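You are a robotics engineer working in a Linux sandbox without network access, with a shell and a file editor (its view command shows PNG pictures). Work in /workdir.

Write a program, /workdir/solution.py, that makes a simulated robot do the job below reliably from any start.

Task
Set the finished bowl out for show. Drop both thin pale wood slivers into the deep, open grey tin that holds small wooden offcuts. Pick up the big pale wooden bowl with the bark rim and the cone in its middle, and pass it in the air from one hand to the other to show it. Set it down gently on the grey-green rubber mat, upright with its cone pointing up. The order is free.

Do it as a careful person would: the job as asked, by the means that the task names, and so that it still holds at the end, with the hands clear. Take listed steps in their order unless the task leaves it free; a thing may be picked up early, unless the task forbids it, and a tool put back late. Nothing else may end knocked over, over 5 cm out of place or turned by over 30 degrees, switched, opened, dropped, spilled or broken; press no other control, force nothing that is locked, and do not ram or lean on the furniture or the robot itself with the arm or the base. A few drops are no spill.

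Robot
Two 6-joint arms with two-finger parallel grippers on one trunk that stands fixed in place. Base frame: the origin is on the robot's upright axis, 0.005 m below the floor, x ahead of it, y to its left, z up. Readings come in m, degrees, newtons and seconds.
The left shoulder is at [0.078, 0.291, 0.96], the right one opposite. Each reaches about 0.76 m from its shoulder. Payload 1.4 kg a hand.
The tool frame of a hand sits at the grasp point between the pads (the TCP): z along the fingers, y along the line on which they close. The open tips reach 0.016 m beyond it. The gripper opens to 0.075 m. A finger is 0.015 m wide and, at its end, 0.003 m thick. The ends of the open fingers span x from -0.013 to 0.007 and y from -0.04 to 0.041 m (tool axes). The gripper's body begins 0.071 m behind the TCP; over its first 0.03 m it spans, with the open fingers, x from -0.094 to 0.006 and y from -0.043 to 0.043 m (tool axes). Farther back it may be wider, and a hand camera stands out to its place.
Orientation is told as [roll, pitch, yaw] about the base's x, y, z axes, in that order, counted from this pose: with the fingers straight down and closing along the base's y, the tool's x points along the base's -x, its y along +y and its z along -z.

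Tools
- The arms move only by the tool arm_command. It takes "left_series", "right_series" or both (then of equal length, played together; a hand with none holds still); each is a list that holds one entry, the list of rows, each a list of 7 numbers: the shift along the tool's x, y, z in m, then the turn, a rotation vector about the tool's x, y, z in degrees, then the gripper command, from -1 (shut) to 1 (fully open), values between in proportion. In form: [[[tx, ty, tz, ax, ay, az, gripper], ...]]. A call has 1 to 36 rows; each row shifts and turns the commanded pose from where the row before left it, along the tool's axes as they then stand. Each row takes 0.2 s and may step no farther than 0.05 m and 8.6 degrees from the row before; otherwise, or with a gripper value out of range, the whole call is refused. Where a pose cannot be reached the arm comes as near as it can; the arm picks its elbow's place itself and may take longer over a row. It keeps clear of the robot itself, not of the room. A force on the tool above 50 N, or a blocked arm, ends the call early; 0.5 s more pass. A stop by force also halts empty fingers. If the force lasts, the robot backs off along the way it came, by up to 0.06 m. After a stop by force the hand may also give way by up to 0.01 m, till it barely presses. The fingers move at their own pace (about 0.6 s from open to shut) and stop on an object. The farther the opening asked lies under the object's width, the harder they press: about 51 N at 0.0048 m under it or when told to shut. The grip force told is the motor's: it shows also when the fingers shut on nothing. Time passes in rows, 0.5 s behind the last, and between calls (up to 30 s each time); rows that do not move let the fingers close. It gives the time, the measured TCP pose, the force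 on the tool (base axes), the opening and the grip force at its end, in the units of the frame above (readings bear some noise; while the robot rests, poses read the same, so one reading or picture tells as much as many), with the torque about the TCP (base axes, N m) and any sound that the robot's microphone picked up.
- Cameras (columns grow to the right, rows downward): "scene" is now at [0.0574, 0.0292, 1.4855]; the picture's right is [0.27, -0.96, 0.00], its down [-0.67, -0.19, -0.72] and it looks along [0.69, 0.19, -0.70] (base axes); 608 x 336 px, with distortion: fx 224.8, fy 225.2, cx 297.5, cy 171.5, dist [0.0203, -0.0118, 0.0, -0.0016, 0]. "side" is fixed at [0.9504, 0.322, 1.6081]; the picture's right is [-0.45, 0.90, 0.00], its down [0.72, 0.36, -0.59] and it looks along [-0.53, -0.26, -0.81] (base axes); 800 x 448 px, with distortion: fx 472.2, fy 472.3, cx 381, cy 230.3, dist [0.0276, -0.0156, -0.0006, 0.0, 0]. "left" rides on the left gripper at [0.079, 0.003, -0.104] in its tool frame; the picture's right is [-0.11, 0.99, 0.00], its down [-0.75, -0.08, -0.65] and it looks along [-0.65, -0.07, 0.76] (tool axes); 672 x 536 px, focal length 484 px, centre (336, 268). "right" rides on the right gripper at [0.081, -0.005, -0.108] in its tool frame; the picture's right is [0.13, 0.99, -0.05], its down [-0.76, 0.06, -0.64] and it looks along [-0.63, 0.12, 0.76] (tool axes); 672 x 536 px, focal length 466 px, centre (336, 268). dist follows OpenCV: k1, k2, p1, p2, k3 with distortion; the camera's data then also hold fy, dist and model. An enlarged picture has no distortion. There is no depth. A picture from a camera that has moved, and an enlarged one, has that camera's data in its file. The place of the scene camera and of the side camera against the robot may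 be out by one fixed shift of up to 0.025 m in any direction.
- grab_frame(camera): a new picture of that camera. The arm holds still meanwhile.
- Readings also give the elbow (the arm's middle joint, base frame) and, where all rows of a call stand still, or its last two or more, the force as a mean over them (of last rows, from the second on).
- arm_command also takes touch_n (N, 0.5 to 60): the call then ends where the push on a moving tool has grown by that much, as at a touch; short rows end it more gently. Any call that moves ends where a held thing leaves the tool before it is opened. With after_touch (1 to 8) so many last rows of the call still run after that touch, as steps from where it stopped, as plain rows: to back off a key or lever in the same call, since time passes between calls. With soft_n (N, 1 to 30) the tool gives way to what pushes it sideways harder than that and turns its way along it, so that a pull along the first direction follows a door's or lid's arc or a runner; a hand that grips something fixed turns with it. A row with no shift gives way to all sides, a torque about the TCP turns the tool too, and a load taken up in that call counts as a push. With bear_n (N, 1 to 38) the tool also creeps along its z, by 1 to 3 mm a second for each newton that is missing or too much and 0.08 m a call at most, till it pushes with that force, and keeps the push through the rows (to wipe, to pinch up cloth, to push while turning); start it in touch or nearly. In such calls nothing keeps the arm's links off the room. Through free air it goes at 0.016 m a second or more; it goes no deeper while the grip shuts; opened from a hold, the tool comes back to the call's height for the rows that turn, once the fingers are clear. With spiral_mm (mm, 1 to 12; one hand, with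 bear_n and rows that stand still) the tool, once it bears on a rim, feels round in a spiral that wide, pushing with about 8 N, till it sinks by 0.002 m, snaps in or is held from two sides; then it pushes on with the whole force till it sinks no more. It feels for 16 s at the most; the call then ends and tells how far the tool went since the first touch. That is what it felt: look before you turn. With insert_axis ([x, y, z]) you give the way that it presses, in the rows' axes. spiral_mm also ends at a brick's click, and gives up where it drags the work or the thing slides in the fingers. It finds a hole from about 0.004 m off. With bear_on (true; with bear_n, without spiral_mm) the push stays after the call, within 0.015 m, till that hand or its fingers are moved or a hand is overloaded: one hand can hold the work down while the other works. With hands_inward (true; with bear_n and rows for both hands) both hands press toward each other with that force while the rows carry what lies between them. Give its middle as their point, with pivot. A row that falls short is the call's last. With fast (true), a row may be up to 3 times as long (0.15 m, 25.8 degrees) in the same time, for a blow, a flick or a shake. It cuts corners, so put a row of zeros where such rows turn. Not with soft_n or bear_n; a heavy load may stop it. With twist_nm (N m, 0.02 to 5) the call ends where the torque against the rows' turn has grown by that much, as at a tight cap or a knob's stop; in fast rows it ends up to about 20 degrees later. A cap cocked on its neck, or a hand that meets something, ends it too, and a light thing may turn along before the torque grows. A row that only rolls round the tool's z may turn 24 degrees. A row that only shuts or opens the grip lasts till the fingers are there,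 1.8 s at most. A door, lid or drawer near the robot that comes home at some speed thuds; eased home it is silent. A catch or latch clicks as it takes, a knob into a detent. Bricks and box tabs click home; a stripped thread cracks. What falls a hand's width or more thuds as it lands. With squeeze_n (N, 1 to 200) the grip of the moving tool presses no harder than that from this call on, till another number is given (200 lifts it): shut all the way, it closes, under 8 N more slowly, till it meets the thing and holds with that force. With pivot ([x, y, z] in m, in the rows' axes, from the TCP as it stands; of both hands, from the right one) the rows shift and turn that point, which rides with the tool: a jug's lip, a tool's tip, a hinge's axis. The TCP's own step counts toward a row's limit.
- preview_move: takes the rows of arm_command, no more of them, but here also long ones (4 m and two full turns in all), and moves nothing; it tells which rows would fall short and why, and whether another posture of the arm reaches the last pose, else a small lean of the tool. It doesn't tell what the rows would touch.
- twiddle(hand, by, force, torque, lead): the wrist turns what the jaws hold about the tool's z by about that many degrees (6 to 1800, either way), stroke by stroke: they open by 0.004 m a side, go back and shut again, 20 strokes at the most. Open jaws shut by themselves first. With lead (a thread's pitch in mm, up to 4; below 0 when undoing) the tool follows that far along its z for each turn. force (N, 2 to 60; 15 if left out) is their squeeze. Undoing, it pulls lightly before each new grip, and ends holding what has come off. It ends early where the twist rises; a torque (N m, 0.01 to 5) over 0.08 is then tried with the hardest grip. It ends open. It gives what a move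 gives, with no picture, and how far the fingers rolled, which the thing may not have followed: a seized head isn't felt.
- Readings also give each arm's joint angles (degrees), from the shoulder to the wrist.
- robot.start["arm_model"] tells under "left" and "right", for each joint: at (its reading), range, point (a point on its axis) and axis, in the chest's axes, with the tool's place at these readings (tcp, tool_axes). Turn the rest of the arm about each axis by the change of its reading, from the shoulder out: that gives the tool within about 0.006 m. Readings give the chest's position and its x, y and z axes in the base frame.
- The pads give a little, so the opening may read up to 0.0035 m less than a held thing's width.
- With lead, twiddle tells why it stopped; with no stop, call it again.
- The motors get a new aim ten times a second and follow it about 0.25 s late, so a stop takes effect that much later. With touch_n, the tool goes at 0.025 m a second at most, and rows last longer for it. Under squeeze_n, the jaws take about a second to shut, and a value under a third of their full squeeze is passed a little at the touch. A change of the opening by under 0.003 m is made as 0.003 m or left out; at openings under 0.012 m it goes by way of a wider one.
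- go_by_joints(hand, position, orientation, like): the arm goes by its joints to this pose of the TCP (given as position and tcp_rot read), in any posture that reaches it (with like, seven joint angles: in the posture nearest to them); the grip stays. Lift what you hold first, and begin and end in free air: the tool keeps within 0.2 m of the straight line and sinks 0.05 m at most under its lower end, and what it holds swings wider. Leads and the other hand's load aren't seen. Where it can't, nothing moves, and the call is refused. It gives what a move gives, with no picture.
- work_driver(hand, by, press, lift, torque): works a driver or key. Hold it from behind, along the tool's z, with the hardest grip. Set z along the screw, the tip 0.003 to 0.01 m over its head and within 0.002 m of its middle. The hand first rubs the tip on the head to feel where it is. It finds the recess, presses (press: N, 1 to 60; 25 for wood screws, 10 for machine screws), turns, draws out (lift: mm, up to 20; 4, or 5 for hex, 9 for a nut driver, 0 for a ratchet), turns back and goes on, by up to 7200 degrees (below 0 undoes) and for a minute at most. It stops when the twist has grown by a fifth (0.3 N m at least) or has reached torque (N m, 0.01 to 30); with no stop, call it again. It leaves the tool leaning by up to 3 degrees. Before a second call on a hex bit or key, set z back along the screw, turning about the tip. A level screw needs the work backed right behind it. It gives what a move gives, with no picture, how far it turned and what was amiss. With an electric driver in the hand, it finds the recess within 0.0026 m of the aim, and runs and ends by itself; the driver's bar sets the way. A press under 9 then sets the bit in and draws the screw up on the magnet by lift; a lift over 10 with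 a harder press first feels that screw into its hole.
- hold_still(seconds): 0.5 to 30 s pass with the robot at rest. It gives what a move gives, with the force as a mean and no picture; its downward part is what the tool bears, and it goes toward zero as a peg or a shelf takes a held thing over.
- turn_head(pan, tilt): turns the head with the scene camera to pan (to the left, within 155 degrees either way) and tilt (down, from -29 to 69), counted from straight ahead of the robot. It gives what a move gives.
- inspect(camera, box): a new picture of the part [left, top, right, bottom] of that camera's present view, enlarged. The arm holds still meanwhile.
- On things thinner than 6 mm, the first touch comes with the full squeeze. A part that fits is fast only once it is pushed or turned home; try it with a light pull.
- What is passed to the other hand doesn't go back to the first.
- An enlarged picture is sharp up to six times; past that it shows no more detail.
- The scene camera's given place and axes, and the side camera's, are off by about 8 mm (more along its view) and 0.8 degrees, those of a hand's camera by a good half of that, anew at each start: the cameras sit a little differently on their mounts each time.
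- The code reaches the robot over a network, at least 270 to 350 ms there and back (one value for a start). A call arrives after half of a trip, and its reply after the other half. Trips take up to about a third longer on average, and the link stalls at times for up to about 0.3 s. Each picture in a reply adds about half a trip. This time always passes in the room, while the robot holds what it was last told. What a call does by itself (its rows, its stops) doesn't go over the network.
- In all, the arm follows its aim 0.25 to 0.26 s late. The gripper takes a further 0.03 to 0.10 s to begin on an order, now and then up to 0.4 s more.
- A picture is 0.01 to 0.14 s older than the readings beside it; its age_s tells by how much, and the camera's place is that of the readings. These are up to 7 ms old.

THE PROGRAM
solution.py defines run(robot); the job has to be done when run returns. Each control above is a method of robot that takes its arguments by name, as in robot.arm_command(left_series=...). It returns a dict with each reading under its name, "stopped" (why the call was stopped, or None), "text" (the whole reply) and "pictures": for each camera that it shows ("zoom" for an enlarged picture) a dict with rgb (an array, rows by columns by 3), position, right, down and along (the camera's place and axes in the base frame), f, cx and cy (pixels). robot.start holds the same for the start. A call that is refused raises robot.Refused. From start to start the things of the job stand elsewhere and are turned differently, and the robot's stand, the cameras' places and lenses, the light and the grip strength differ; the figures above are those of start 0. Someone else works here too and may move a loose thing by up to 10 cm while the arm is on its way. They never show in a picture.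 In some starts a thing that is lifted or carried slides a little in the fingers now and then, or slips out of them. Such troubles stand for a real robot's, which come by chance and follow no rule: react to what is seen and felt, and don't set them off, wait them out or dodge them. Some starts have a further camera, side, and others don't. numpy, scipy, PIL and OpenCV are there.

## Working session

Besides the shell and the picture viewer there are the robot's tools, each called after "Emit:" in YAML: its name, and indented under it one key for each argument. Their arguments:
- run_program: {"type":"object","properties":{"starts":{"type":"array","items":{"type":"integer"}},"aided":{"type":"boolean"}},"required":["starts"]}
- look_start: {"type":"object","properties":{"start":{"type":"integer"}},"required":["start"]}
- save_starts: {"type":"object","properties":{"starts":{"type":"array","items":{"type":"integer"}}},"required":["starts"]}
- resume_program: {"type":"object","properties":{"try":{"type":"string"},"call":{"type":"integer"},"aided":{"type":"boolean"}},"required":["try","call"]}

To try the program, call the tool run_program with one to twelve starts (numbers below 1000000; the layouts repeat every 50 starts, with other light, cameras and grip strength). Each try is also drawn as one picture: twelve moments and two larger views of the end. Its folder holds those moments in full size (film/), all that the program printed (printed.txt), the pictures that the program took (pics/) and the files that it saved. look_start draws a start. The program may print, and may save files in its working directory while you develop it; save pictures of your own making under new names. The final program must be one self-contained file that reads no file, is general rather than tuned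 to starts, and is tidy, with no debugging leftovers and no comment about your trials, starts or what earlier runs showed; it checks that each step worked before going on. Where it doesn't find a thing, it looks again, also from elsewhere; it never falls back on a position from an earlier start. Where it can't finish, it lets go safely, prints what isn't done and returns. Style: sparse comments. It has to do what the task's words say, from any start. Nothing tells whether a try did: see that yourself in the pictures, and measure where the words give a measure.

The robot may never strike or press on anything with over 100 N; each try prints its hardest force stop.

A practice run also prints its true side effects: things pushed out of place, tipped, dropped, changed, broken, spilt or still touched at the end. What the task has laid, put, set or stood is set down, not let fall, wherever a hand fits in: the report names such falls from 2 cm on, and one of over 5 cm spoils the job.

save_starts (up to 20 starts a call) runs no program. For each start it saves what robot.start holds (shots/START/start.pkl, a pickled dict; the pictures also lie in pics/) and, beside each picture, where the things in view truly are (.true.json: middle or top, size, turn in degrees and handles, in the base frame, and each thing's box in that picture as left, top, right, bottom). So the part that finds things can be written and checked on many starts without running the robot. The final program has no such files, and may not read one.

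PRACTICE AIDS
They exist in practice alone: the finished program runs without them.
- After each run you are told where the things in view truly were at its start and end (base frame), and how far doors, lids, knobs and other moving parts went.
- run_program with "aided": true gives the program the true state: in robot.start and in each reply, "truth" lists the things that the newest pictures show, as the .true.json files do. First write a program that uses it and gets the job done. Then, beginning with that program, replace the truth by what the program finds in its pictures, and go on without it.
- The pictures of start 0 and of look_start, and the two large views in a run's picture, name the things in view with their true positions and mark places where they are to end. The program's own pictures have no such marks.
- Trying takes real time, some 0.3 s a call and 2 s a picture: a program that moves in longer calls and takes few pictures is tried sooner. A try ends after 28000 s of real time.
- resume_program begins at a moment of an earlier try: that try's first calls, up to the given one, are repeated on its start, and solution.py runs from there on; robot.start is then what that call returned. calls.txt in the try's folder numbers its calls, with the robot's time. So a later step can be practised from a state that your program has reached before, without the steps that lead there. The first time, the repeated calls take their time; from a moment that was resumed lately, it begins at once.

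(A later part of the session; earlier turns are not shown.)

```bash
cd /workdir && sed -n 1,620p solution.py
```

```text
"""Drop the two slivers into the scrap tin, pass the bowl between the hands and stand it on the mat.

The things' places and the errors of cameras and arms are estimated together, by fitting outlines
to the pictures. Lengths are in metres and angles in degrees; a pose is a pair (place, axes).
"""
import itertools

import cv2
import numpy as np
from scipy import ndimage
from scipy.spatial import cKDTree
from scipy.spatial.transform import Rotation

UP = np.array([0.0, 0.0, 1.0])
FLAT = np.array([1.0, 1.0, 0.0])
DOWN = np.diag([-1.0, 1.0, -1.0])
SAME = np.zeros(3), np.eye(3)

WIDEST = 0.075
PARKED = np.array([-65.0, -20.0, 100.0, 78.0, 90.0, 0.0])
PLATE_FRONT, PLATE_TOP = 0.17, 0.88
CLEAR_HEIGHT, FARTHEST = 1.0, 0.72
TIP = np.array([0.003, 0.0, 0.016])
STIFFNESS = np.array([80.0, 80.0, 80.0, 10.0, 10.0, 10.0])  # N m per radian
# A fingertip as its hand's camera sees it, in tool axes with y counted from the pad.
FINGER_OUTLINE = np.array([[6, 10.8, -20], [6, 6.9, -8], [6, 5, 4], [5.2, 3.3, 16], [5.2, 0.2, 16],
                           [-6.9, 0, 12], [-11.8, 0, 6], [-19.5, 0, -3]]) / 1000
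# A finger's cross sections: their z, the x of their far edge and their thickness.
FINGER_SECTIONS = np.array([[16, -6, 3.5], [-12, -27, 8], [-30, -41, 16], [-68, -70, 32]]) / 1000

USUAL_HEIGHT = 0.8
MAT_THICKNESS = 0.005
SLIVER_THICKNESS = 0.004
TIN_RADIUS, TIN_DEPTH = 0.047, 0.058
# The bowl's rough proportions, in mean radii of its rim, and the rise of its wall.
CONE_HEIGHT, MOUTH_RADIUS, RIM_HEIGHT, WALL_RISE = 0.85, 0.18, 0.565, 0.52
LYING_TILT, FOOT_RADIUS = 32, 0.037
BOWL_WEIGHT = 5.0  # N, a first guess

PINCH_OPENING, NARROW_OPENING, RIM_OPENING = 0.034, 0.024, 0.05
GRIP_DEPTH, STAND_OFF = 0.023, 0.07
CARRY_HEIGHT, SHOW_HEIGHT = 0.05, 0.07


class Setback(Exception):
    """A step did not work out."""


def first(entry):
    return entry[0]


def unit(v):
    v = np.asarray(v, float)
    return v / np.maximum(np.linalg.norm(v, axis=-1, keepdims=True), 1e-12)


def rotation(vector):
    return cv2.Rodrigues(np.radians(np.asarray(vector, float)))[0]


def rotation_vector(R):
    return Rotation.from_matrix(R).as_rotvec(degrees=True)


def toward(angle):
    angle = np.radians(angle)
    return np.stack([np.cos(angle), np.sin(angle), np.zeros_like(angle)], -1)


def heading(v):
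    return np.degrees(np.arctan2(v[1], v[0]))


def wrap(angle):
    return (angle + 180) % 360 - 180


def compose(a, b):
    return a[0] + a[1] @ b[0], a[1] @ b[1]


def inverse(a):
    return -a[1].T @ a[0], a[1].T


def small_pose(six):
    return six[:3], rotation(six[3:])


def shifted(pose, by):
    return pose[0] + by, pose[1]


def backed_off(pose, by):
    return shifted(pose, -by * pose[1][:, 2])


def tucked(swing):
    """Joint angles of an arm that is drawn in, with its first joint at this angle."""
    return np.append(swing, PARKED[1:])


def tips_at(point, axes):
    return point - axes @ TIP, axes


def span(a, b):
    """How far apart two poses are, with a degree counted as six millimetres."""
    return max(np.linalg.norm(b[0] - a[0]), 0.006 * np.linalg.norm(rotation_vector(a[1].T @ b[1])))


def subdivide(corners, step):
    pieces = [np.linspace(a, b, 2 + int(np.abs(b - a).max() / step))[1:] for a, b in zip(corners, corners[1:])]
    return np.vstack([corners[0], *pieces])


def shortfall(value, wanted):
    return max(0.0, 1 - value / wanted) ** 2


def leaning(yaw, lean, tilt=0.0):
    """Tool axes with the fingers down, leaning toward the heading yaw and tilted across it."""
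    return rotation(UP * yaw) @ rotation([tilt, 0, 0]) @ rotation([0, -lean, 0]) @ DOWN


def level_grid(low, high, step, z):
    x, y = np.meshgrid(np.arange(low[0], high[0], step), np.arange(low[1], high[1], step))
    return np.stack([x, y, np.full_like(x, z)], -1)


def sample(image, uv):
    """The picture's values at these pixels, zero outside it."""
    uv = np.clip(uv, -9999, 9999).astype(np.float32)
    values = cv2.remap(image, uv.reshape(-1, uv.shape[-2], 2), None, cv2.INTER_LINEAR)
    return values.reshape(uv.shape[:-1] + image.shape[2:])


def disc(diameter):
    return cv2.getStructuringElement(cv2.MORPH_ELLIPSE, (diameter, diameter))


def best_run(gains):
    """The stretch with the greatest sum."""
    total = np.cumsum(np.append(0, gains))
    end = (total - np.minimum.accumulate(total)).argmax()
    return slice(total[:end + 1].argmin(), end)


def peaks(score, apart, count):
    found = np.argwhere(score == ndimage.maximum_filter(score, apart))
    return sorted(map(tuple, found), key=lambda at: -score[at])[:count]


class View:
    """A picture and its camera. A hand's camera comes with the hand that carries it."""

    def __init__(self, picture, belief, camera, hand=None):
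        self.belief, self.camera, self.hand = belief, camera, hand
        self.rgb = cv2.GaussianBlur(np.asarray(picture["rgb"], np.float32), (0, 0), 0.7)
        self.light = np.log(self.rgb[..., :2].mean(2) + 20)
        self.f = np.array([picture["f"], picture.get("fy", picture["f"])], float)
        self.c = np.array([picture["cx"], picture["cy"]], float) - 0.5
        self.dist = np.array(picture.get("dist", np.zeros(5)), float)
        axes = np.array([picture["right"], picture["down"], picture["along"]], float).T
        self.given = np.array(picture["position"], float), Rotation.from_matrix(axes).as_matrix()
        self.unknowns = [camera]
        if hand:
            self.q, self.opening = hand.q.copy(), hand.width
            self.given = compose(inverse(hand.arm.pose(hand.q)), self.given)
            self.unknowns += [camera + part for part in (" joints", " tool", " play")]
        self.free = np.zeros(self.light.shape, np.float32)
        self.free[2:-2, 2:-2] = 1
        self.place()

    def place(self):
        pose = compose(self.given, small_pose(self.belief[self.camera]))
        if self.hand:
            self.tool = self.hand.pose(self.q)
            pose = compose(self.tool, pose)
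        self.p, self.R = pose

    def project(self, points):
        d = (np.asarray(points, float) - self.p) @ self.R
        n = d[..., :2] / np.maximum(d[..., 2:], 1e-3)
        if self.dist.any():
            k1, k2, p1, p2, k3 = self.dist
            x, y = np.clip(n[..., 0], -2, 2), np.clip(n[..., 1], -2, 2)
            r = np.minimum(x * x + y * y, 3.0)
            shear = np.stack([2 * p1 * x * y + p2 * (r + 2 * x * x), p1 * (r + 2 * y * y) + 2 * p2 * x * y], -1)
            n = n * (1 + k1 * r + k2 * r * r + k3 * r ** 3)[..., None] + shear
        return n * self.f + self.c

    def behind(self, points, z):
        """Where the rays through these points meet the height z."""
        rays = points - self.p
        return self.p + rays * ((z - self.p[2]) / np.minimum(rays[..., 2], -1e-3))[..., None]

    def on_level(self, uv, z):
        """The same for the rays through these pixels of an undistorted picture."""
        n = (np.asarray(uv, float) - self.c) / self.f
        return self.behind(self.p + np.concatenate([n, np.ones_like(n[..., :1])], -1) @ self.R.T, z)

    def pixels_per_metre(self, point):
        return self.f[0] / max((point - self.p) @ self.R[:, 2], 0.03)

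    def colours(self, points):
        return sample(self.rgb, self.project(points))

    def sees(self, points):
        return sample(self.free, self.project(points)) > 0.99

    def silhouette(self, points, grow=0):
        mask = np.zeros(self.free.shape, np.uint8)
        points = points[(points - self.p) @ self.R[:, 2] > 0.02]
        if len(points) > 2:
            hull = cv2.convexHull(np.clip(self.project(points), -9999, 9999).round().astype(np.int32))
            cv2.fillConvexPoly(mask, hull, 1)
            cv2.polylines(mask, [hull], True, 1, 1 + 2 * grow)
        return mask > 0

    def hide(self, points, grow=2):
        self.free[self.silhouette(points, grow)] = 0

    def finger_outline(self):
        points, tangents = [], []
        for side in (1, -1):
            corners = (FINGER_OUTLINE + [0, self.opening / 2, 0]) * [1, side, 1]
            for a, b in zip(corners, corners[1:]):
                points += list(np.linspace(a, b, 7)[1:-1])
                tangents += [side * unit(b - a)] * 5
        return self.tool[0] + points @ self.tool[1].T, tangents @ self.tool[1].T

    def hide_gripper(self):
        p, R = self.tool
        for side in (1, -1):
            for (z0, x0, y0), (z1, x1, y1) in zip(FINGER_SECTIONS, FINGER_SECTIONS[1:]):
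                corners = [(x, side * (self.opening / 2 + y), z) for z, far, thick in ((z0, x0, y0), (z1, x1, y1))
                           for x in (0.006, far) for y in (0, thick)]
                self.hide(p + corners @ R.T, 4)
        self.hide(p + list(itertools.product((0.01, -0.094), (-0.11, 0.11), (-0.066, -0.13))) @ R.T, 4)

    def trace(self, points, tangents):
        """Pixels of an outline and its normals, which point to its right: the brighter side."""
        uv = self.project(points)
        along = unit(self.project(points + 1e-4 * tangents) - uv)
        return uv, along[..., ::-1] * [-1, 1]

    def contrast(self, uv, normal, reach):
        bright, dark = uv + reach * normal, uv - reach * normal
        seen = np.minimum(sample(self.free, bright), sample(self.free, dark)) > 0.99
        return (sample(self.light, bright) - sample(self.light, dark)) * seen

    def edges(self, uv, normal, width):
        """How far along each normal the best edge lies, and whether there is one."""
        steps = np.linspace(-width, width, 2 * int(min(4 * width, 30)) + 1)
        rise = self.contrast(uv[:, None] + steps[:, None] * normal[:, None], normal[:, None], 1.2)
        best = (rise * (1 - 0.4 * (steps / width) ** 2)).argmax(1)
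        return steps[best], (rise[np.arange(len(uv)), best] > 0.055) & (np.abs(steps[best]) < width)


class Belief:
    """One Gaussian estimate over named groups of unknowns."""

    def __init__(self):
        self.mean, self.cov, self.slots = np.zeros(0), np.zeros((0, 0)), {}
        self.random = np.random.default_rng(0)

    def __getitem__(self, name):
        return self.mean[self.slots[name]]

    def __setitem__(self, name, value):
        self.mean[self.slots[name]] = value

    def __contains__(self, name):
        return name in self.slots

    def spread(self, name):
        return np.sqrt(self.cov.diagonal()[self.slots[name]])

    def assume(self, name, value, spread):
        if name not in self.slots:
            self.slots[name] = len(self.mean) + np.arange(len(spread))
            self.mean, self.cov = np.pad(self.mean, (0, len(spread))), np.pad(self.cov, (0, len(spread)))
        slots = self.slots[name]
        self.mean[slots], self.cov[slots], self.cov[:, slots] = value, 0, 0
        self.loosen(name, spread)

    def loosen(self, name, spread):
        self.cov[self.slots[name], self.slots[name]] += np.square(spread)

    def loosen_along(self, name, direction):
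        self.cov[np.ix_(self.slots[name], self.slots[name])] += np.outer(direction, direction)

    def first_fitting(self, candidates, fits):
        """Try the candidates in turn, and keep only what the first that fits has changed."""
        for candidate in candidates:
            saved = self.mean.copy(), self.cov.copy(), dict(self.slots)
            if fits(candidate):
                return True
            self.mean, self.cov, self.slots = saved
        return False

    def fit(self, view, names, outline, rough=0.0006, need=0.55):
        """Update from the edges along outline(), which gives points and tangents good to `rough`.

        Returns the share of the visible outline that was found, or 0 and changes nothing.
        """
        slots = np.concatenate([self.slots[name] for name in view.unknowns + names])
        root = np.linalg.cholesky(self.cov[np.ix_(slots, slots)] + 1e-12 * np.eye(len(slots)))
        prior, gain = self.mean, np.linalg.solve(root, self.cov[slots]).T

        def trace(u):
            self.mean = prior + gain @ u
            view.place()
            return view.trace(*outline())

        view.place()
        points = outline()[0]
        seen = view.sees(points)
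        if seen.sum() < 12:
            return 0.0
        noise = np.hypot(0.5, rough * view.pixels_per_metre(np.median(points[seen], 0)))
        u, information, share = EdgeSearch(view, trace, noise).solve(len(slots))
        if share < need or u @ u > 45:
            trace(0 * u)
            return 0.0
        trace(u)
        self.cov = self.cov + gain @ (np.linalg.inv(information) - np.eye(len(u))) @ gain.T
        return share


class EdgeSearch:
    """Finds the unknowns u, standard normal beforehand, that lay trace(u) on a picture's edges."""

    def __init__(self, view, trace, noise):
        self.view, self.trace, self.noise = view, trace, noise

    def linearise(self, u):
        self.origin = u
        self.uv, self.normal = self.trace(u)
        self.slope = np.stack([(self.trace(u + 0.01 * e)[0] - self.uv) / 0.01 for e in np.eye(len(u))], -1)
        inside = (np.abs(self.uv / self.view.free.shape[::-1] - 0.5) < 0.6).all(1)
        self.slope[~inside] = 0
        _, sizes, modes = np.linalg.svd(self.slope.reshape(-1, len(u)), full_matrices=False)
        return sizes / np.sqrt(max(inside.sum(), 1)), modes

    def pixels(self, u):
        return self.uv + np.tensordot(u - self.origin, self.slope, (-1, -1))

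    def score(self, u, reach):
        rise = np.clip(self.view.contrast(self.pixels(u), self.normal, reach), -0.3, 0.3)
        return rise.mean(-1) * np.exp(-0.008 * (u * u).sum(-1))

    def refine(self, u, widths):
        across = np.einsum("ni,nik->nk", self.normal, self.slope)
        for width in widths:
            uv = self.pixels(u)
            offset, found = self.view.edges(uv, self.normal, width)
            wanted, scale = offset + across @ u, max(self.noise, width / 4)
            for _ in range(3):
                # Neighbouring edge points err together, so they count as twenty at the most.
                weight = found / (scale ** 2 + (wanted - across @ u) ** 2 / 2) * 20 / max(found.sum(), 40)
                information = np.eye(len(u)) + (across.T * weight) @ across
                u = np.linalg.solve(information, (across.T * weight) @ wanted)
        matched = found & (np.abs(wanted - across @ u) < 2 * self.noise)
        return u, information, matched.sum() / max((sample(self.view.free, uv) > 0.99).sum(), 20)

    def solve(self, count):
        sizes, modes = self.linearise(np.zeros(count))
        fine, trials = 3 * self.noise, []
        for start in np.outer([0, -1, 1, -2, 2] if sizes[0] > 25 else [0], modes[0]):
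            sizes, modes = self.linearise(start)
            spread = np.minimum(1.3, 25 / np.maximum(sizes[:8], 1e-6))
            guesses = start + self.view.belief.random.normal(size=(2500, len(spread))) * spread @ modes[:8]
            reach = np.clip(sizes[0] / 3, 2, 7)
            for guess in [start, *guesses[np.argsort(-self.score(guesses, reach))[:8]]]:
                u = self.refine(guess, [fine + 2 * reach, fine + reach, fine + 1, fine])[0]
                trials.append((self.score(u, 1.5 * self.noise + 0.5), u))
        u = max(trials, key=lambda trial: trial[0])[1]
        for width in (fine + 4, fine + 1, fine):
            self.linearise(u)
            u, information, share = self.refine(u, [width])
        return u, information, share


class Arm:
    """Kinematics of one arm."""

    def __init__(self, model, chest):
        used = [0, 1, 3, 4, 5, 6]
        at, point, axis = (np.array(model[key], float)[used] for key in ("at", "point", "axis"))
        self.low, self.high = np.array(model["range"], float)[used].T
        self.side = -np.sign(axis[0, 2])
        self.foot = np.array(chest) + [point[0, 0], point[0, 1], point[1, 2]]
        self.offset = np.linalg.norm((point[1] - point[0])[:2])
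        self.upper = np.linalg.norm(point[2] - point[1])
        forearm = point[3] - point[2]
        self.fore = np.linalg.norm(forearm)
        self.crook = np.degrees(np.arctan2(forearm @ np.cross(axis[1], UP), forearm[2])) - at[1] - at[2]
        wrist = point[4] + axis[4] * ((point[3] - point[4]) @ axis[4])
        self.link = np.linalg.norm(wrist - point[3])
        self.tool = np.array(model["tool_axes"]) @ (np.array(model["tcp"]) - wrist)

    def chain(self, q):
        """Shoulder, elbow, both wrist points and TCP, and the tool's axes."""
        plane = rotation(-self.side * q[0] * UP)
        pitch = q[1] + q[2] + q[3]
        angles = np.radians([q[1], q[1] + q[2] + self.crook, pitch])
        links = np.outer(np.sin(angles), plane[:, 0]) + np.outer(np.cos(angles), UP)
        links *= np.array([[self.upper], [self.fore], [self.link]])
        R = (plane @ rotation([0, pitch - 180, 0]) @ rotation([self.side * (q[4] - 90), 0, 0])
             @ rotation(self.side * q[5] * UP) @ DOWN)
        return np.cumsum([self.foot + self.offset * plane[:, 0], *links, R @ self.tool], axis=0), R

    def pose(self, q):
        points, R = self.chain(q)
        return points[-1], R

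    def joints(self, p, R):
        """Joint angles for a tool pose, whatever their ranges; the arm is stretched if it is too far."""
        w = p - R @ self.tool - self.foot
        M = rotation(-heading(w) * UP) @ R @ DOWN
        pitch = np.arctan2(M[0, 2], M[2, 2]) + np.pi
        swing, roll = np.degrees([-np.arcsin(np.clip(M[1, 2], -1, 1)), np.arctan2(M[1, 0], M[1, 1])])
        r = np.hypot(w[0], w[1]) - self.offset - self.link * np.sin(pitch)
        z = w[2] - self.link * np.cos(pitch)
        c = np.clip((r * r + z * z - self.upper ** 2 - self.fore ** 2) / (2 * self.upper * self.fore), -1, 1)
        bend = np.arccos(c)
        shoulder = np.degrees(np.arctan2(r, z) - np.arctan2(self.fore * np.sin(bend), self.upper + self.fore * c))
        elbow = np.degrees(bend) - self.crook
        return np.array([-self.side * heading(w), shoulder, elbow, np.degrees(pitch) - shoulder - elbow,
                         90 + self.side * swing, self.side * roll])

    def margin(self, q):
        """Degrees left to the nearest joint end, or to a stretched or folded elbow."""
        return min((q - self.low).min(), (self.high - q).min(), (q[2] + self.crook - 18) / 2, 160 - q[2])

    def within(self, q):
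        """The nearest joint angles that the arm can take."""
        low = np.maximum(self.low + 0.3, [-360, -360, 10 - self.crook, -360, -360, -360])
        return np.clip(q, low, self.high - 0.3)

    def sag(self, q, held):
        """Degrees that each joint gives for each newton of a bowl held at this pose from the tool."""
        centre = held[0] + 0.045 * held[1][:, 2]
        (shoulder, elbow, wrist, knuckle, tcp), R = self.chain(q)
        across = toward(90 - self.side * q[0])
        axes = [UP, across, across, across, self.side * np.cross(unit(knuckle - wrist), across), -self.side * R[:, 2]]
        pivots = np.array([self.foot, shoulder, elbow, wrist, knuckle, tcp - R[:, 0] * self.tool[0]])
        return -np.degrees(np.cross(axes, tcp + R @ centre - pivots)[:, 2] / STIFFNESS)


class Hand:
    """One arm: its readings, what it was told, what it bears and where it truly is."""

    def __init__(self, name, start, belief):
        self.name, self.belief = name, belief
        self.arm = Arm(start["arm_model"][name], start["chest position"])
        belief.assume(name, 0, [0.003, 0.003, 0.006, 0.4, 0.4, 0.4])
        belief.assume(name + " joints", 0, [0.5, 0.5, 0.5, 1.2, 1.2, 1.2])
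        belief.assume(name + " tool", 0, [0.004, 0.004, 0.004, 2.0, 2.0, 3.5])
        self.forget_play()
        self.weight, self.held = 0.0, None
        self.read(start)
        self.opening = self.width
        self.resume()

    def read(self, reply):
        axes = Rotation.from_euler("xyz", reply[self.name + "_tcp_rot"], degrees=True).as_matrix() @ DOWN
        self.q = self.arm.joints(np.array(reply[self.name + "_position"]), axes)
        self.width = reply[self.name + "_grip_width"]

    def forget_play(self):
        self.belief.assume(self.name + " play", 0, [0.0012] * 3 + [0.35] * 3)

    @property
    def parked(self):
        return np.abs(self.aim - PARKED).max() < 2

    @property
    def holding(self):
        return self.opening == 0 and 0.0006 < self.width < 0.035

    def resume(self):
        """Take the readings as the aim, as after a call that was cut short."""
        self.aim, self.trim = self.q.copy(), np.zeros(6)
        self.weight *= self.holding
        self.told = self.arm.pose(self.command())

    def command(self):
        """The joint angles to ask for so that the loaded arm comes to its aim."""
        sag = self.weight and self.weight * self.arm.sag(self.aim, self.held)
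        return self.arm.within(self.aim + self.trim - sag)

    def borne(self):
        """The weight on the hand, from how far its joints give."""
        sag = self.arm.sag(self.q, self.held)
        return (self.q - self.arm.joints(*self.told)) @ sag / (sag @ sag)

    def tool_error(self):
        return small_pose(self.belief[self.name + " tool"] + self.belief[self.name + " play"])

    def pose(self, q=None):
        q = self.q if q is None else q
        return compose(self.arm.pose(q + self.belief[self.name + " joints"]), self.tool_error())

    def solve(self, pose):
        return self.arm.joints(*compose(pose, inverse(self.tool_error()))) - self.belief[self.name + " joints"]

    def line(self, goal, held=SAME):
        """Joint angles that take the tool, or what it holds at this pose, straight to the goal."""
        start = compose(self.pose(self.aim), held)
        turn = rotation_vector(goal[1] @ start[1].T)
        poses = [(start[0] + t * (goal[0] - start[0]), rotation(t * turn) @ start[1])
                 for t in np.linspace(0, 1, 2 + int(span(start, goal) / 0.02))[1:]]
        return [self.solve(compose(pose, inverse(held))) for pose in poses]

    def as_far_as(self, goal):
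        """As much of the straight way to the goal as the joints allow."""
        return list(itertools.takewhile(lambda q: self.arm.margin(q) > -1, self.line(goal)))

    def balls(self, q, opening):
        """Centres and radii of balls that fill the fingers (the first four), the hand and the arm."""
        points, _ = self.arm.chain(q)
        p, R = self.pose(q)
        half = opening / 2
        pairs = [(-0.003, half + 0.002, 0.004, 0.01), (-0.016, half + 0.006, -0.03, 0.02),
                 (-0.015, half + 0.018, -0.072, 0.026), (-0.07, half + 0.018, -0.076, 0.026),
                 (-0.044, 0.055, -0.09, 0.025)]
        body = np.array([(x, side * y, z, r) for x, y, z, r in pairs for side in (1, -1)]
                        + [(-0.044, 0, -0.11, 0.042), (-0.044, 0, -0.166, 0.045), (0.088, 0, -0.112, 0.028),
                           (0.035, 0, -0.12, 0.018)])
        across = toward(90 - self.arm.side * q[0])
        motor = points[3] + 0.05 * np.cross(unit(points[3] - points[2]), across)
        links = np.vstack([motor, np.linspace(points[2], points[1], 7), np.linspace(points[1], points[0], 6)[1:4]])
        return np.vstack([p + body[:, :3] @ R.T, links]), np.append(body[:, 3], np.full(len(links), 0.045))

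    def surface(self, scale=1.0):
        """Points all round each of the arm's balls."""
        centres, radii = self.balls(self.q, self.width)
        ways = unit([way for way in itertools.product((-1, 0, 1), repeat=3) if any(way)])
        return centres[:, None] + scale * radii[:, None, None] * ways


class Leg:
    """One hand's part in a move: through these joint angles, to this load and opening."""

    def __init__(self, hand, path=(), weight=None, opening=None, trim=None):
        self.hand = hand
        self.path = subdivide([hand.aim, *hand.arm.within(path if len(path) else [hand.aim])], 4)
        poses = [hand.arm.pose(q) for q in self.path]
        self.marks = np.cumsum([0] + [span(a, b) + 1e-6 for a, b in zip(poses, poses[1:])])
        self.length = self.marks[-1]
        opening = hand.opening if opening is None else opening
        self.ends = [(hand.weight, hand.weight if weight is None else weight),
                     (opening if len(path) else hand.opening, opening),
                     (hand.trim, hand.trim * np.exp(-(self.length / 0.05) ** 2) if trim is None else trim)]

    def row(self, share):
        """Advance the hand's aim to this share of the way, and give the row that does so."""
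        hand = self.hand
        hand.aim = np.array([np.interp(share * self.length, self.marks, angles) for angles in self.path.T])
        hand.weight, hand.opening, hand.trim = (a + (b - a) * share for a, b in self.ends)
        before, hand.told = hand.told, hand.arm.pose(hand.command())
        shift, turn = compose(inverse(before), hand.told)
        return [*shift.tolist(), *rotation_vector(turn).tolist(), float(np.clip(2 * hand.opening / WIDEST - 1, -1, 1))]


class Body:
    """Moves the arms and takes the pictures."""

    def __init__(self, robot, belief):
        self.robot, self.belief = robot, belief
        self.hands = [Hand(name, robot.start, belief) for name in ("left", "right")]
        belief.assume("scene", 0, [0.012, 0.012, 0.015, 0.7, 0.7, 0.7])
        self.overview = self.gaze = None

    def read(self, reply):
        for hand in self.hands:
            hand.read(reply)

    def move(self, *legs, speed=0.2, seconds=0.6, rest=1, **options):
        """Play the legs together, easing in and out."""
        rows = max(seconds, max(leg.length for leg in legs) / speed) / 0.2
        calls = int(np.ceil(rows / 28))
        ramp = np.arange(int(np.ceil(rows / calls)) + 3) / 3 + 1 / 6
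        pace = np.tile(np.minimum(1, np.minimum(ramp, ramp[::-1])), calls)
        for shares in np.split(np.cumsum(pace) / np.cumsum(pace)[-1], calls):
            series = {leg.hand.name + "_series": [[leg.row(share) for share in [*shares, *[shares[-1]] * rest]]]
                      for leg in legs}
            try:
                reply = self.robot.arm_command(**series, **options)
                trouble = reply["stopped"] or next((key for key in reply if "as far as" in key), None)
            except self.robot.Refused as refusal:
                reply, trouble = self.robot.hold_still(seconds=0.5), str(refusal)
            self.read(reply)
            if trouble:
                for leg in legs:
                    self.resume(leg.hand)
                raise Setback(f"a move was cut short: {trouble}")

    def resume(self, hand):
        """Give the arm a known aim again, where it now is."""
        hand.resume()
        p, R = hand.told
        try:
            self.read(self.robot.go_by_joints(
                hand=hand.name, position=p.tolist(), like=np.insert(hand.q, 2, 0).tolist(),
                orientation=Rotation.from_matrix(R @ DOWN).as_euler("xyz", degrees=True).tolist()))
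        except self.robot.Refused:
            hand.told = hand.arm.pose(hand.q)

    def settle(self, hand, within=0.002):
        """Trim the command until the readings agree with the aim."""
        for _ in range(3):
            if np.linalg.norm(hand.pose()[0] - hand.pose(hand.aim)[0]) < within:
                break
            self.move(Leg(hand, trim=np.clip(hand.trim + 0.9 * (hand.aim - hand.q), -3, 3)), seconds=0.2)
```

```bash
cd /workdir && sed -n 620,1160p solution.py
```

```text
    def hide_arms(self, view):
        for hand in self.hands:
            if hand is not view.hand:
                for ball in hand.surface(1.4):
                    view.hide(ball)
        return view

    def look_around(self, pan, tilt):
        if self.gaze != (pan, tilt):
            self.read(self.robot.turn_head(pan=pan, tilt=tilt))
            self.belief.loosen("scene", [0.002] * 3 + [0.1] * 3)
            self.gaze = pan, tilt
        self.overview = View(self.robot.grab_frame(camera="scene")["pictures"]["scene"], self.belief, "scene")
        return self.hide_arms(self.overview)

    def zoom(self, middle, reach):
        """An enlarged picture from the head of what lies round this place."""
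        self.overview.place()
        uv = self.overview.project(middle + reach * toward(np.arange(0.0, 360.0, 30.0)))
        size = np.array(self.overview.free.shape[::-1])
        low = np.clip(uv.min(0), 0, size - 20)
        box = np.append(low, np.clip(uv.max(0), low + 20, size)).astype(int).tolist()
        picture = self.robot.inspect(camera="scene", box=box)["pictures"]["zoom"]
        self.belief.loosen("scene", [0.0002] * 3 + [0.02] * 3)
        return self.hide_arms(View(picture, self.belief, "scene"))

    def look_from(self, hand):
        """A picture from the hand, whose camera is first set right by the fingers that it shows."""
        hand.forget_play()
        view = View(self.robot.grab_frame(camera=hand.name)["pictures"][hand.name], self.belief, hand.name, hand)
        if hand.opening > 0:
            self.belief.fit(view, [], view.finger_outline, rough=0.0002, need=0.7)
        view.hide_gripper()
        return self.hide_arms(view)


def ring(radius, z, angles):
    """Points and tangents of a level arc about the origin, brighter outside."""
    return toward(angles) * np.reshape(radius, (-1, 1)) + UP * np.reshape(z, (-1, 1)), toward(angles + 90)


def tint(rgb):
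    """Warmth (red over blue) and redness (red over green), as logarithms."""
    level = np.log(rgb + 8)
    return level[..., :1] - level[..., :0:-1]


class Bench:
    """What stands on the bench, and how it is found in pictures."""

    ANGLES = np.arange(0.0, 360.0, 2.0)

    def __init__(self, belief):
        self.belief = belief
        self.radii = self.flaws = self.top = self.eye = None
        self.clutter = np.zeros((0, 3))

    @property
    def height(self):
        return self.belief["mat"][2] - MAT_THICKNESS if "mat" in self.belief else PLATE_TOP

    @property
    def mat(self):
        return self.belief["mat"][:3]

    @property
    def tin(self):
        """The middle of the tin's mouth."""
        x, y, _, depth = self.belief["tin"]
        return np.array([x, y, self.height + depth])

    @property
    def bowl(self):
        """The pose of the bowl's foot."""
        x, y, z, roll, pitch, yaw = self.belief["bowl"]
        return np.array([x, y, self.height + z]), rotation([roll, pitch, 0]) @ rotation(UP * yaw)

    def expect_bowl(self, pose, shift, turn):
        p, R = pose
        axis = np.cross(UP, R[:, 2])
        tilt = unit(axis) * np.degrees(np.arctan2(np.linalg.norm(axis), R[2, 2]))
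        yaw = heading((rotation(-tilt) @ R)[:, 0])
        spread = np.append(np.ones(3) * shift, np.ones(3) * turn)
        self.belief.assume("bowl", [p[0], p[1], p[2] - self.height, tilt[0], tilt[1], yaw], spread)

    def below(self, pose):
        """The pose in which the bowl would stand right below this one."""
        z = self.mat[2] if self.on_mat(pose[0], grow=0.02) else self.height
        return pose[0] * FLAT + z * UP, rotation(UP * heading(pose[1][:, 0]))

    def wood_colour(self, view):
        """The colour of the bench top in this picture."""
        grid = level_grid([0.38, -0.45], [0.75, 0.6], 0.008, self.height)
        colours = view.colours(grid)[view.sees(grid)]
        if len(colours) < 50:
            colours = view.rgb.reshape(-1, 3)[::50]
        warm = colours[colours[:, 0] >= np.percentile(colours[:, 0], 90) * 0.7]
        return np.median(warm, 0)

    def on_mat(self, point, grow=0.0):
        yaw, length, width = self.belief["mat"][3:]
        return (np.abs((point - self.mat) @ rotation(UP * yaw))[:2] < [length / 2 + grow, width / 2 + grow]).all()

    def mat_corners(self):
        yaw, length, width = self.belief["mat"][3:]
        corners = np.array([[1, -1, 0], [1, 1, 0], [-1, 1, 0], [-1, -1, 0]]) * [length / 2, width / 2, 0]
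        return self.mat + corners @ rotation(UP * yaw).T

    def expect_mat(self, eye, middle, yaw, side):
        """Take it that the mat lies about here, at a distance from the eye that is yet to be found."""
        self.belief.assume("mat", [*middle, yaw, side, side], [0.006, 0.006, 0.0001, 3, 0.006, 0.006])
        self.belief.loosen_along("mat", np.array([*(middle - eye), 0, side, side]) * 0.08)

    def fit_mat(self, view, need=0.55):
        along = np.linspace(0.04, 0.96, 24)[:, None, None]
        corners = self.mat_corners()
        facing = (np.cross(np.roll(corners, -1, 0) - corners, UP) * (view.p - corners)).sum(1) > 0

        def outline():
            starts = self.mat_corners()
            sides = np.roll(starts, -1, 0) - starts
            points = starts + along * sides - np.outer(facing, UP) * MAT_THICKNESS
            return points.reshape(-1, 3), np.tile(unit(sides), (len(along), 1))
        return self.belief.fit(view, ["mat"], outline, need=need)

    def spot_mats(self, view):
        """Dark, even squares on wood, as if at a usual bench height: middle, turn and side of the likeliest."""
        step, band, found = 0.005, 4, []
        plan = level_grid([-0.6, -0.6], [0.6, 0.6], step, 0.0)
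        for yaw in range(-45, 45, 5):
            grid = plan @ rotation(UP * yaw).T + [0.5, 0.0, USUAL_HEIGHT]
            light = sample(view.light, view.project(grid))
            warmth = tint(view.colours(grid))[..., 0]
            woodiness = light + warmth
            allowed = view.sees(grid) & (np.abs(grid[..., 0] - 0.55) < 0.3)
            for side in range(31, 63, 2):
                inner = cv2.blur(woodiness, (side - 2, side - 2))
                uneven = np.sqrt(np.maximum(cv2.blur(woodiness ** 2, (side - 2, side - 2)) - inner ** 2, 0))
                rises = []
                for axis, way in itertools.product((0, 1), (1, -1)):
                    strip = cv2.blur(woodiness, (band - 1, side) if axis else (side, band - 1))
                    rises.append(np.roll(strip, way * ((side + band) // 2), axis)
                                 - np.roll(strip, way * ((side - band) // 2), axis))
                score = (np.min(rises, 0) + 0.5 * np.mean(rises, 0) - uneven) * allowed
                at = np.unravel_index(score.argmax(), score.shape)
                found.append((score[at], grid[at], yaw, side * step))
        best = []
        for score, middle, yaw, side in sorted(found, key=first, reverse=True):
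            if score > 0.15 and all(np.linalg.norm(middle - other[0]) > 0.1 for other in best):
                best.append((middle, yaw, side))
        return best[:3]

    def track_mat(self, view):
        """Follow the mat by as much of it as shows; tells whether it has been moved."""
        step, wood, found = 0.003, self.wood_colour(view), []
        _, _, _, yaw, length, width = self.belief["mat"]
        plan = level_grid([-0.3, -0.3], [0.3, 0.3], step, 0.0)
        distance, window = np.linalg.norm(plan, axis=-1), (int(length / step) | 1, int(width / step) | 1)
        for turn in range(-30, 31, 5):
            grid = self.mat + plan @ rotation(UP * (yaw + turn)).T
            colours = view.colours(grid)
            rubber = (tint(colours)[..., 0] < tint(wood)[0] - 0.22) & (colours[..., 0] < 0.85 * wood[0])
            counts = view.sees(grid) & self.on_top(grid, 0.03)
            area = cv2.blur((2.0 * rubber - 1) * counts, window) * length * width
            score = area - 0.002 * distance - 1e-5 * abs(turn) - (distance > 0.15)
            if turn == 0:
                unmoved = area[distance < 0.008].max()
            found.append((score.max(), grid[np.unravel_index(score.argmax(), score.shape)], yaw + turn))
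        score, middle, yaw = max(found, key=first)
        moved = score > unmoved + 0.0006
        if moved:
            self.belief["mat"] = [*middle, yaw, length, width]
            self.belief.loosen("mat", [0.008, 0.008, 0, 4, 0, 0])
        self.fit_mat(view)
        return moved

    @staticmethod
    def tin_outline(radius, depth, away):
        """The far wall against the bright lip, the lip against the near wall, and that against the bench."""
        far = ring(radius - 0.002, depth, np.linspace(-100, 100, 40) + away)
        near = ring(radius, depth - 0.002, np.linspace(120, 240, 24) + away)
        foot = ring(radius - 0.001, 0.0, np.linspace(100, 260, 24) + away)
        return np.vstack([far[0], near[0], foot[0]]), np.vstack([far[1], -near[1], foot[1]])

    def fit_tin(self, view, need=0.5):
        away = heading(self.tin - view.p)

        def outline():
            x, y, radius, depth = self.belief["tin"]
            points, tangents = self.tin_outline(radius, depth, away)
            return points + [x, y, self.height], tangents
        return self.belief.fit(view, ["mat", "tin"], outline, rough=0.0008, need=need)

    def spot_tins(self, view):
        """Places where something with a round, dark and grey mouth stands, likeliest first."""
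        wood = self.wood_colour(view)
        grey = np.clip((tint(wood)[0] - tint(view.rgb)[..., 0]) / 0.3, 0, 1)
        dark = np.clip(np.log(wood[0] / (view.rgb[..., 0] + 1)) / 0.6, 0, 1)
        tinny = cv2.GaussianBlur((dark * (0.5 + 0.5 * grey) * view.free).astype(np.float32), (0, 0), 0.7)
        tinny[view.silhouette(self.mat_corners())] *= 0.4
        grid = level_grid([0.25, -0.75], [FARTHEST, 0.75], 0.007, self.height + TIN_DEPTH)
        circles = [grid[:, :, None] + size * TIN_RADIUS * toward(self.ANGLES[::10]) for size in (0.77, 1.28)]
        inside, around = np.sort(sample(tinny, view.project(circles)))
        contrast = inside[..., :13].mean(-1) - around[..., :14].mean(-1)
        score = contrast - 0.5 * np.linalg.norm((grid - self.mat) * FLAT, axis=-1)
        return [grid[at] for at in peaks(score, 13, 6) if contrast[at] > 0.2]

    def holds_offcuts(self, view):
        """Whether the tin is deep, grey inside and has bits of wood in it."""
        _, _, radius, depth = self.belief["tin"]
        grid = level_grid([-radius] * 2, [radius] * 2, 0.0015, 0.0)
        warmth = tint(view.colours(self.tin + grid))[np.linalg.norm(grid, axis=-1) < 0.85 * radius, 0]
        wood = tint(self.wood_colour(view))[0]
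        grey = np.percentile(warmth, 35)
        return depth > 0.8 * radius and wood - grey > 0.2 and (warmth > (grey + wood) / 2).mean() > 0.015

    def tin_points(self):
        _, _, radius, depth = self.belief["tin"]
        return np.vstack([self.tin + ring(radius, -z, self.ANGLES[::7])[0] for z in np.linspace(0, depth, 5)])

    def rim(self):
        """The line where the bark meets the inside of the bowl, in the bowl's own axes."""
        _, _, x, y, z, size = self.belief["form"]
        radii = self.radii * size
        return ring(radii, z + WALL_RISE * (radii - radii.mean()), self.ANGLES)[0] + [x, y, 0]

    def shown_rim(self, eye):
        """Which points of the rim the bowl itself does not hide from this place."""
        cone, mouth = self.belief["form"][:2]
        rim = self.rim()
        sight = unit(compose(inverse(self.bowl), (eye, np.eye(3)))[0] - rim)
        rays = rim[:, None] + sight[:, None] * np.arange(0.015, 0.33, 0.01)[:, None]
        radius = np.hypot(rays[..., 0], rays[..., 1])
        beside = rim[np.round(heading(rays.T).T / 2).astype(int) % len(rim)]
        inward = np.hypot(beside[..., 0], beside[..., 1]) - radius
        in_wall = (inward > -0.008) & (rays[..., 2] < beside[..., 2] - WALL_RISE * inward + 0.002)
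        in_cone = (rays[..., 2] < cone + 0.003) & (radius < mouth + 0.008 + 0.45 * (cone - rays[..., 2]))
        return ~(in_wall | in_cone).any(1)

    def bowl_outline(self, shown, with_mouth):
        """Points and tangents of this part of the rim, and of the cone's mouth, in the bowl's own axes."""
        cone, mouth = self.belief["form"][:2]
        rim = self.rim()
        outline = np.array([rim, unit(np.roll(rim, 2, 0) - np.roll(rim, -2, 0))])[:, shown]
        return np.hstack([outline, ring(mouth, cone, self.ANGLES[::3])]) if with_mouth else outline

    def fit_bowl(self, view, need=0.55):
        p, R = self.bowl
        from_above = unit(view.p - p - R[:, 2] * self.belief["form"][0]) @ R[:, 2] > 0.3
        shown = self.shown_rim(view.p)

        def outline():
            place, axes = self.bowl
            points, tangents = self.bowl_outline(shown, from_above) @ axes.T
            return place + points, tangents
        return shown.any() and self.belief.fit(view, ["mat", "bowl", "form"], outline, rough=0.001, need=need)

    def spot_lying_bowls(self, view):
        """Poses near its last one in which the bowl may lie on its wall, likeliest first."""
        p, R = self.below(self.bowl)
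        feet = level_grid(p - 0.15, p + 0.15, 0.006, p[2] + FOOT_RADIUS * np.sin(np.radians(LYING_TILT))).reshape(-1, 3)
        outline, reach, found = self.bowl_outline(slice(None), True)[:, ::5], 0.004 * view.pixels_per_metre(p), []
        for way, turn in itertools.product(range(0, 360, 15), range(-40, 41, 10)):
            axes = rotation(LYING_TILT * toward(way)) @ rotation(UP * turn) @ R
            points, tangents = outline @ axes.T
            score = np.clip(view.contrast(*view.trace(feet[:, None] + points, tangents), reach), 0, 0.3).mean(1)
            found.append((score.max(), (feet[score.argmax()], axes)))
        return [pose for _, pose in sorted(found, key=first, reverse=True)[:4]]

    def rim_grips(self):
        """Tool poses that clamp the wall, in the bowl's axes, each with a measure of its drawbacks."""
        grips, rim = [], self.rim()
        for index in range(0, len(rim), 5):
            angle = self.ANGLES[index]
            drawback = (self.radii[index] - self.radii.min()) / 0.04
            drawback += 20 * shortfall(np.abs(wrap(self.flaws - angle)).min(initial=180), 30)
            inward = -unit(toward(angle) + WALL_RISE * UP)
            normal = unit(UP - WALL_RISE * toward(angle))
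            for flip in (1, -1):
                axes = np.stack([flip * np.cross(normal, inward), flip * normal, inward], 1)
                grips.append(((rim[index] + GRIP_DEPTH * inward - 0.005 * normal, axes), drawback))
        return grips

    def bowl_points(self, pose):
        """Points all over the bowl's underside, rim and cone."""
        rim = self.rim()[::3]
        cone, mouth = self.belief["form"][:2]
        edge = rim + 0.006 * toward(self.ANGLES[::3])
        wall = [edge - (toward(self.ANGLES[::3]) + WALL_RISE * UP) * inward - 0.008 * UP
                for inward in (0, 0.02, 0.04, 0.06)]
        points = np.vstack([rim, *wall, ring(mouth + 0.003, cone, self.ANGLES[::12])[0]])
        return pose[0] + points @ pose[1].T

    def follow_rim(self, view, mouth, size):
        """Follow the bark round the cone whose mouth shows at this pixel: foot, radii and clearness."""
        foot = view.on_level(mouth, self.height + CONE_HEIGHT * size) - UP * CONE_HEIGHT * size
        radii = size * np.arange(0.68, 1.4, 0.008)
        spokes = toward(self.ANGLES)[:, None] * radii[:, None]
        points = foot + spokes + UP * (RIM_HEIGHT * size + WALL_RISE * (radii - size))[:, None]
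        light = sample(view.light, view.project(points))
        fall = np.roll(light, 2, 1) - np.roll(light, -2, 1)
        dimmed = np.maximum.accumulate(light, 1) - np.roll(light, 3, 1)
        gain = (np.clip(fall, -0.1, 0.25) + 0.1 * fall - 0.5 * np.clip(dimmed - 0.1, 0, 0.4))
        gain *= ndimage.minimum_filter1d(view.sees(points), 7, 1)
        gain[:, :3] = gain[:, -3:] = 0
        jumps = 0.012 * np.abs(np.subtract.outer(*[np.arange(len(radii))] * 2)) ** 1.5
        total, choices, count = np.zeros(len(radii)), [], len(self.ANGLES)
        for row in np.vstack([gain[-30:], gain, gain[:30]]):
            options = total - jumps
            choices.append(options.argmax(1))
            total = options.max(1) + row
        path = [total.argmax()]
        for choice in choices[:0:-1]:
            path.append(choice[path[-1]])
        path = np.array(path[::-1][30:30 + count])
        return foot, radii[path], (gain[np.arange(count), path] > 0.08).mean()

    def spot_bowls(self, view, low, high):
        """Dark mouths in pale wood with bark all round them: their places, likeliest first."""
        size = 0.14
        grid = level_grid(low, high, 0.004, self.height + CONE_HEIGHT * size)
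        light = sample(view.light, view.project(grid))
        soft = cv2.GaussianBlur(light, (0, 0), 1.0)
        around = [np.roll(soft, np.round(10 * toward(angle)[:2]).astype(int), (0, 1)) for angle in self.ANGLES[::15]]
        hollow = cv2.filter2D(light, -1, disc(13) / disc(13).sum())
        score = (0.7 * np.mean(around, 0) + 0.3 * np.min(around, 0) - hollow)
        score *= ndimage.minimum_filter(view.sees(grid), 11)
        found = [(self.follow_rim(view, view.project(grid[at]), size)[2], grid[at])
                 for at in peaks(score, 15, 6) if score[at] > 0.15]
        return [mouth for _, mouth in sorted(found, key=first, reverse=True)]

    def find_bowl(self, view, mouth):
        """Measure the standing bowl whose cone opens at about this place; the first time, learn its form."""
        self.belief.assume("mouth", [*mouth[:2], 0.025], [0.006, 0.006, 0.003])

        def outline():
            x, y, radius = self.belief["mouth"]
            points, tangents = ring(radius, mouth[2], self.ANGLES[::3])
            return points + [x, y, 0], tangents
        if not self.belief.fit(view, ["mouth"], outline, need=0.7):
            return False
        x, y, radius = self.belief["mouth"]
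        pixel, size = view.project([x, y, mouth[2]]), radius / MOUTH_RADIUS
        for _ in range(3):
            foot, radii, clearness = self.follow_rim(view, pixel, size)
            size = radii.mean()
        if clearness < 0.75 or not 0.1 < size < 0.19:
            return False
        if "form" in self.belief:
            misfits = [np.abs(np.roll(self.radii, k) - radii).mean() for k in range(len(radii))]
            self.expect_bowl((foot, rotation(UP * self.ANGLES[np.argmin(misfits)])), [0.006, 0.006, 0.003], 2.5)
            return self.fit_bowl(view, need=0.7)
        self.radii = ndimage.gaussian_filter1d(radii, 1.5, mode="wrap")
        self.belief.assume("form", [CONE_HEIGHT * size, radius, 0, 0, RIM_HEIGHT * size, 1],
                           [0.003, 0.002, 0.002, 0.002, 0.003, 0.02])
        self.expect_bowl((foot, np.eye(3)), [0.008, 0.008, 0.001], 0.1)
        inward = (toward(self.ANGLES) + WALL_RISE * UP)[:, None] * np.linspace(0.008, 0.025, 8)[:, None]
        wall = sample(view.light, view.project(foot + self.rim()[:, None] - inward)).mean(1)
        stained = ndimage.median_filter(wall, 25, mode="wrap") - wall > 0.15
        notched = ndimage.median_filter(radii, 17, mode="wrap") - radii > 0.006
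        self.flaws = self.ANGLES[stained | notched]
        return self.fit_bowl(view)

    def on_top(self, points, margin):
        """Whether these points lie over the bench top, at least so far from its edges."""
        corner, axes, size = self.top
        inward = (points - corner) @ axes.T
        return ((inward > margin) & (inward < size - margin)).all(-1)

    def find_top(self, view, bare):
        """Find the oblong that best covers the bare wood, and give points all over its inner part."""
        best = -np.inf, None
        for yaw in range(-24, 25, 2):
            grid = level_grid([0.1, -1.1], [0.9, 1.1], 0.0125, self.height) @ rotation(UP * yaw).T
            gain = (sample(bare.astype(np.float32), view.project(grid)) - 0.5) * view.sees(grid)
            rows = slice(len(grid) * 2 // 5, len(grid) * 2 // 3)
            for _ in range(2):
                columns = best_run(gain[rows].sum(0))
                rows = best_run(gain[:, columns].sum(1))
            best = max(best, (gain[rows, columns].sum(), grid[rows, columns]), key=first)
        top = best[1]
        sides = np.array([top[0, -1], top[-1, 0]]) - top[0, 0]
        self.top = top[0, 0], unit(sides), np.array([np.inf, np.linalg.norm(sides[1])])
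        return top[2:-2, 3:].reshape(-1, 3)

    def known_things(self, view):
        mask = view.silhouette(self.mat_corners(), 3)
        if "tin" in self.belief:
            mask |= view.silhouette(self.tin_points(), 3)
        if "bowl" in self.belief:
            points = self.bowl_points(self.bowl)
            mask |= view.silhouette(np.vstack([points, points * FLAT + self.height * UP]), 4)
        return mask

    def map_clutter(self, view):
        """Stack up points wherever something other than plain wood rises from the bench top."""
        wood, known = self.wood_colour(view), self.known_things(view)
        off_tint = np.abs(tint(view.rgb) - tint(wood)) / [0.16, 0.075]
        glaring = view.rgb[..., 0] > 245
        bare = (off_tint.max(-1) < 1 + glaring) & (view.rgb[..., 0] > 0.45 * wood[0]) | known
        top = self.find_top(view, bare)
        edges = (cv2.morphologyEx(view.light, cv2.MORPH_GRADIENT, disc(3)) > 0.13) & view.silhouette(top) & ~known
        bare &= cv2.morphologyEx(edges * view.free, cv2.MORPH_CLOSE, disc(11)) == 0
        columns = top[:, None] + UP * np.arange(0.01, 0.3, 0.015)[:, None]
        evidence = sample((0.35 - bare) * view.free, view.project(columns))
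        # Against the room behind the bench, a thing cannot be told from nothing.
        evidence[~self.on_top(view.behind(columns, self.height), 0)] = 0.02
        filled = np.arange(columns.shape[1]) <= evidence.cumsum(1).argmax(1)[:, None]
        self.clutter, self.eye = columns[filled & (evidence[:, :2].min(1) > 0.05)[:, None]], view.p

    def spot_slivers(self, view, middle, reach, expected=False):
        """Thin pale strips that lie on the mat or the bench: middle, heading and length, clearest first.

        An expected one may be in shadow or cut off by the picture's border.
        """
        grid = level_grid(middle[:2] - reach, middle[:2] + reach, 0.001, self.mat[2] + SLIVER_THICKNESS)
        rgb, wood = view.colours(grid), self.wood_colour(view)
        pale = np.log(rgb.min(-1) + 8)
        rise = pale - cv2.morphologyEx(pale, cv2.MORPH_OPEN, disc(21))
        mask = (rise > np.maximum(0.55 * cv2.dilate(rise, disc(9)), 0.2)) & view.sees(grid)
        labels, _ = ndimage.label(ndimage.binary_opening(mask, np.ones((2, 2))))
        pictured, found = np.pad(rgb.any(-1)[1:-1, 1:-1], 1), []
        for label, box in enumerate(ndimage.find_objects(labels), 1):
            box = tuple(slice(max(s.start - 9, 0), s.stop + 9) for s in box)
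            blob = labels[box] == label
            border = ndimage.binary_dilation(blob, iterations=8) & ~ndimage.binary_dilation(blob, iterations=4)
            if not 90 < blob.sum() < 1100 or not (expected or pictured[box][border].all()):
                continue
            centre = grid[box][blob].mean(0)
            spreads, axes = np.linalg.eigh(np.cov(grid[box][blob][:, :2].T))
            width, length = np.sqrt(13 * np.abs(spreads))
            colour = np.median(rgb[box][blob], 0)
            clearness = np.median(pale[box][blob]) - np.percentile(pale[box][border], 80)
            slender = 0.022 < length < 0.09 and width < min(0.016, length / 2.2)
            white = tint(colour)[0] < tint(wood)[0] - 0.15 and clearness > 0.17
            bright = expected or self.on_mat(centre) or colour[1] > 1.05 * wood[1]
            if slender and white and bright and self.on_top(centre, 0) and centre[0] < FARTHEST:
                if not self.on_mat(centre):
                    centre = view.behind(centre, self.height + SLIVER_THICKNESS)
                found.append((clearness, centre, heading(axes[:, 1]), length))
        return [entry[1:] for entry in sorted(found, key=first, reverse=True)]


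class Scout:
    """Looks for the things and keeps track of them."""

    GAZES = (0, 55), (25, 50), (-25, 50), (0, 42)

    def __init__(self, body, bench):
        self.body, self.bench, self.belief = body, bench, bench.belief
        self.pan = 0

    def face(self, point):
        self.pan = int(np.clip(heading(point), -20, 20))

    def look(self, gaze=GAZES[0]):
        return self.body.look_around(self.pan + gaze[0], gaze[1])

    def search(self, spot, fits):
        """Try what spot() makes out in the head's view, turning the head until something fits."""
        return any(self.belief.first_fitting(spot(self.look(gaze)), fits) for gaze in self.GAZES)

    def behind_things(self, view, tin=True):
        if "bowl" in self.belief:
            view.hide(self.bench.bowl_points(self.bench.bowl), 4)
        if tin and "tin" in self.belief:
            view.hide(self.bench.tin_points(), 4)
        return view

    def find_mat(self):
        def fits(found):
            self.bench.expect_mat(self.body.overview.p, *found)
            return self.bench.fit_mat(self.body.zoom(found[0], 0.85 * found[2]), need=0.75)
        return self.search(self.bench.spot_mats, fits)

    def mat_moved(self):
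        return self.bench.track_mat(self.behind_things(self.body.zoom(self.bench.mat, 0.27)))

    def find_tin(self):
        def fits(place):
            self.belief.assume("tin", [*place[:2], TIN_RADIUS, TIN_DEPTH], [0.014, 0.014, 0.004, 0.006])
            view = self.behind_things(self.body.zoom(self.bench.tin - TIN_DEPTH / 2 * UP, 0.11), tin=False)
            return self.bench.fit_tin(view, need=0.72) and self.bench.holds_offcuts(view)
        last_seen = [self.bench.tin] if "tin" in self.belief else []
        return self.search(lambda view: self.bench.spot_tins(view) + last_seen, fits)

    def find_standing_bowl(self):
        def spot(_):
            return self.bench.spot_bowls(self.body.zoom(self.bench.mat, 0.45), [0.2, -0.8], [0.9, 0.8])
        return self.search(spot, lambda mouth: self.bench.find_bowl(self.body.zoom(mouth - 0.04 * UP, 0.21), mouth))

    def find_lying_bowl(self):
        def fits(pose):
            self.bench.expect_bowl(pose, 0.008, 5)
            return self.bench.fit_bowl(self.body.zoom(pose[0] + 0.07 * UP, 0.22), need=0.8)
        return self.search(lambda _: self.bench.spot_lying_bowls(self.body.zoom(self.bench.bowl[0], 0.35)), fits)

    def survey(self):
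        """Find everything anew; tells whether the tin and the bowl were seen."""
        bowl = self.find_standing_bowl() or "bowl" in self.belief and self.find_lying_bowl()
        tin = self.find_tin()
        self.bench.map_clutter(self.look())
        if self.mat_moved():
            self.bench.map_clutter(self.body.overview)
        return tin, bowl

    def bowl_in_place(self, spreads=(None,)):
        """Whether the head finds the bowl where it is expected; None if the arms hide it."""
        def fits(spread):
            if spread:
                self.bench.expect_bowl(pose, *spread)
            return self.bench.fit_bowl(view, need=0.65)
        pose = self.bench.bowl
        view = self.body.zoom(pose[0] + 0.07 * UP, 0.22)
        if view.sees(self.bench.bowl_points(pose)).mean() > 0.4:
            return self.belief.first_fitting(spreads, fits)
        return None

    def follow_bowl(self, hand):
        """Measure how the bowl sits in this hand."""
        if not hand.holding:
            raise Setback("the bowl has slipped out")
        self.bench.expect_bowl(compose(hand.pose(), hand.held), 0.006, 2.5)
        if self.bowl_in_place([None, (0.012, 7), (0.025, 12)]) is False:
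            raise Setback("the bowl does not sit in the hand as it did")
        hand.held = compose(inverse(hand.pose()), self.bench.bowl)

    def slivers(self, wanted):
        """The slivers that the head sees on and around the mat."""
        self.look()
        for reach in (0.2, 0.35):
            view = self.behind_things(self.body.zoom(self.bench.mat, reach))
            found = self.bench.spot_slivers(view, self.bench.mat, reach)
            if len(found) >= wanted:
                break
        return found

    def follow_sliver(self, hand, sliver, trusted):
        """Measure the sliver anew from the hand above it; a trusted one need not show."""
        middle, _, length = sliver
```

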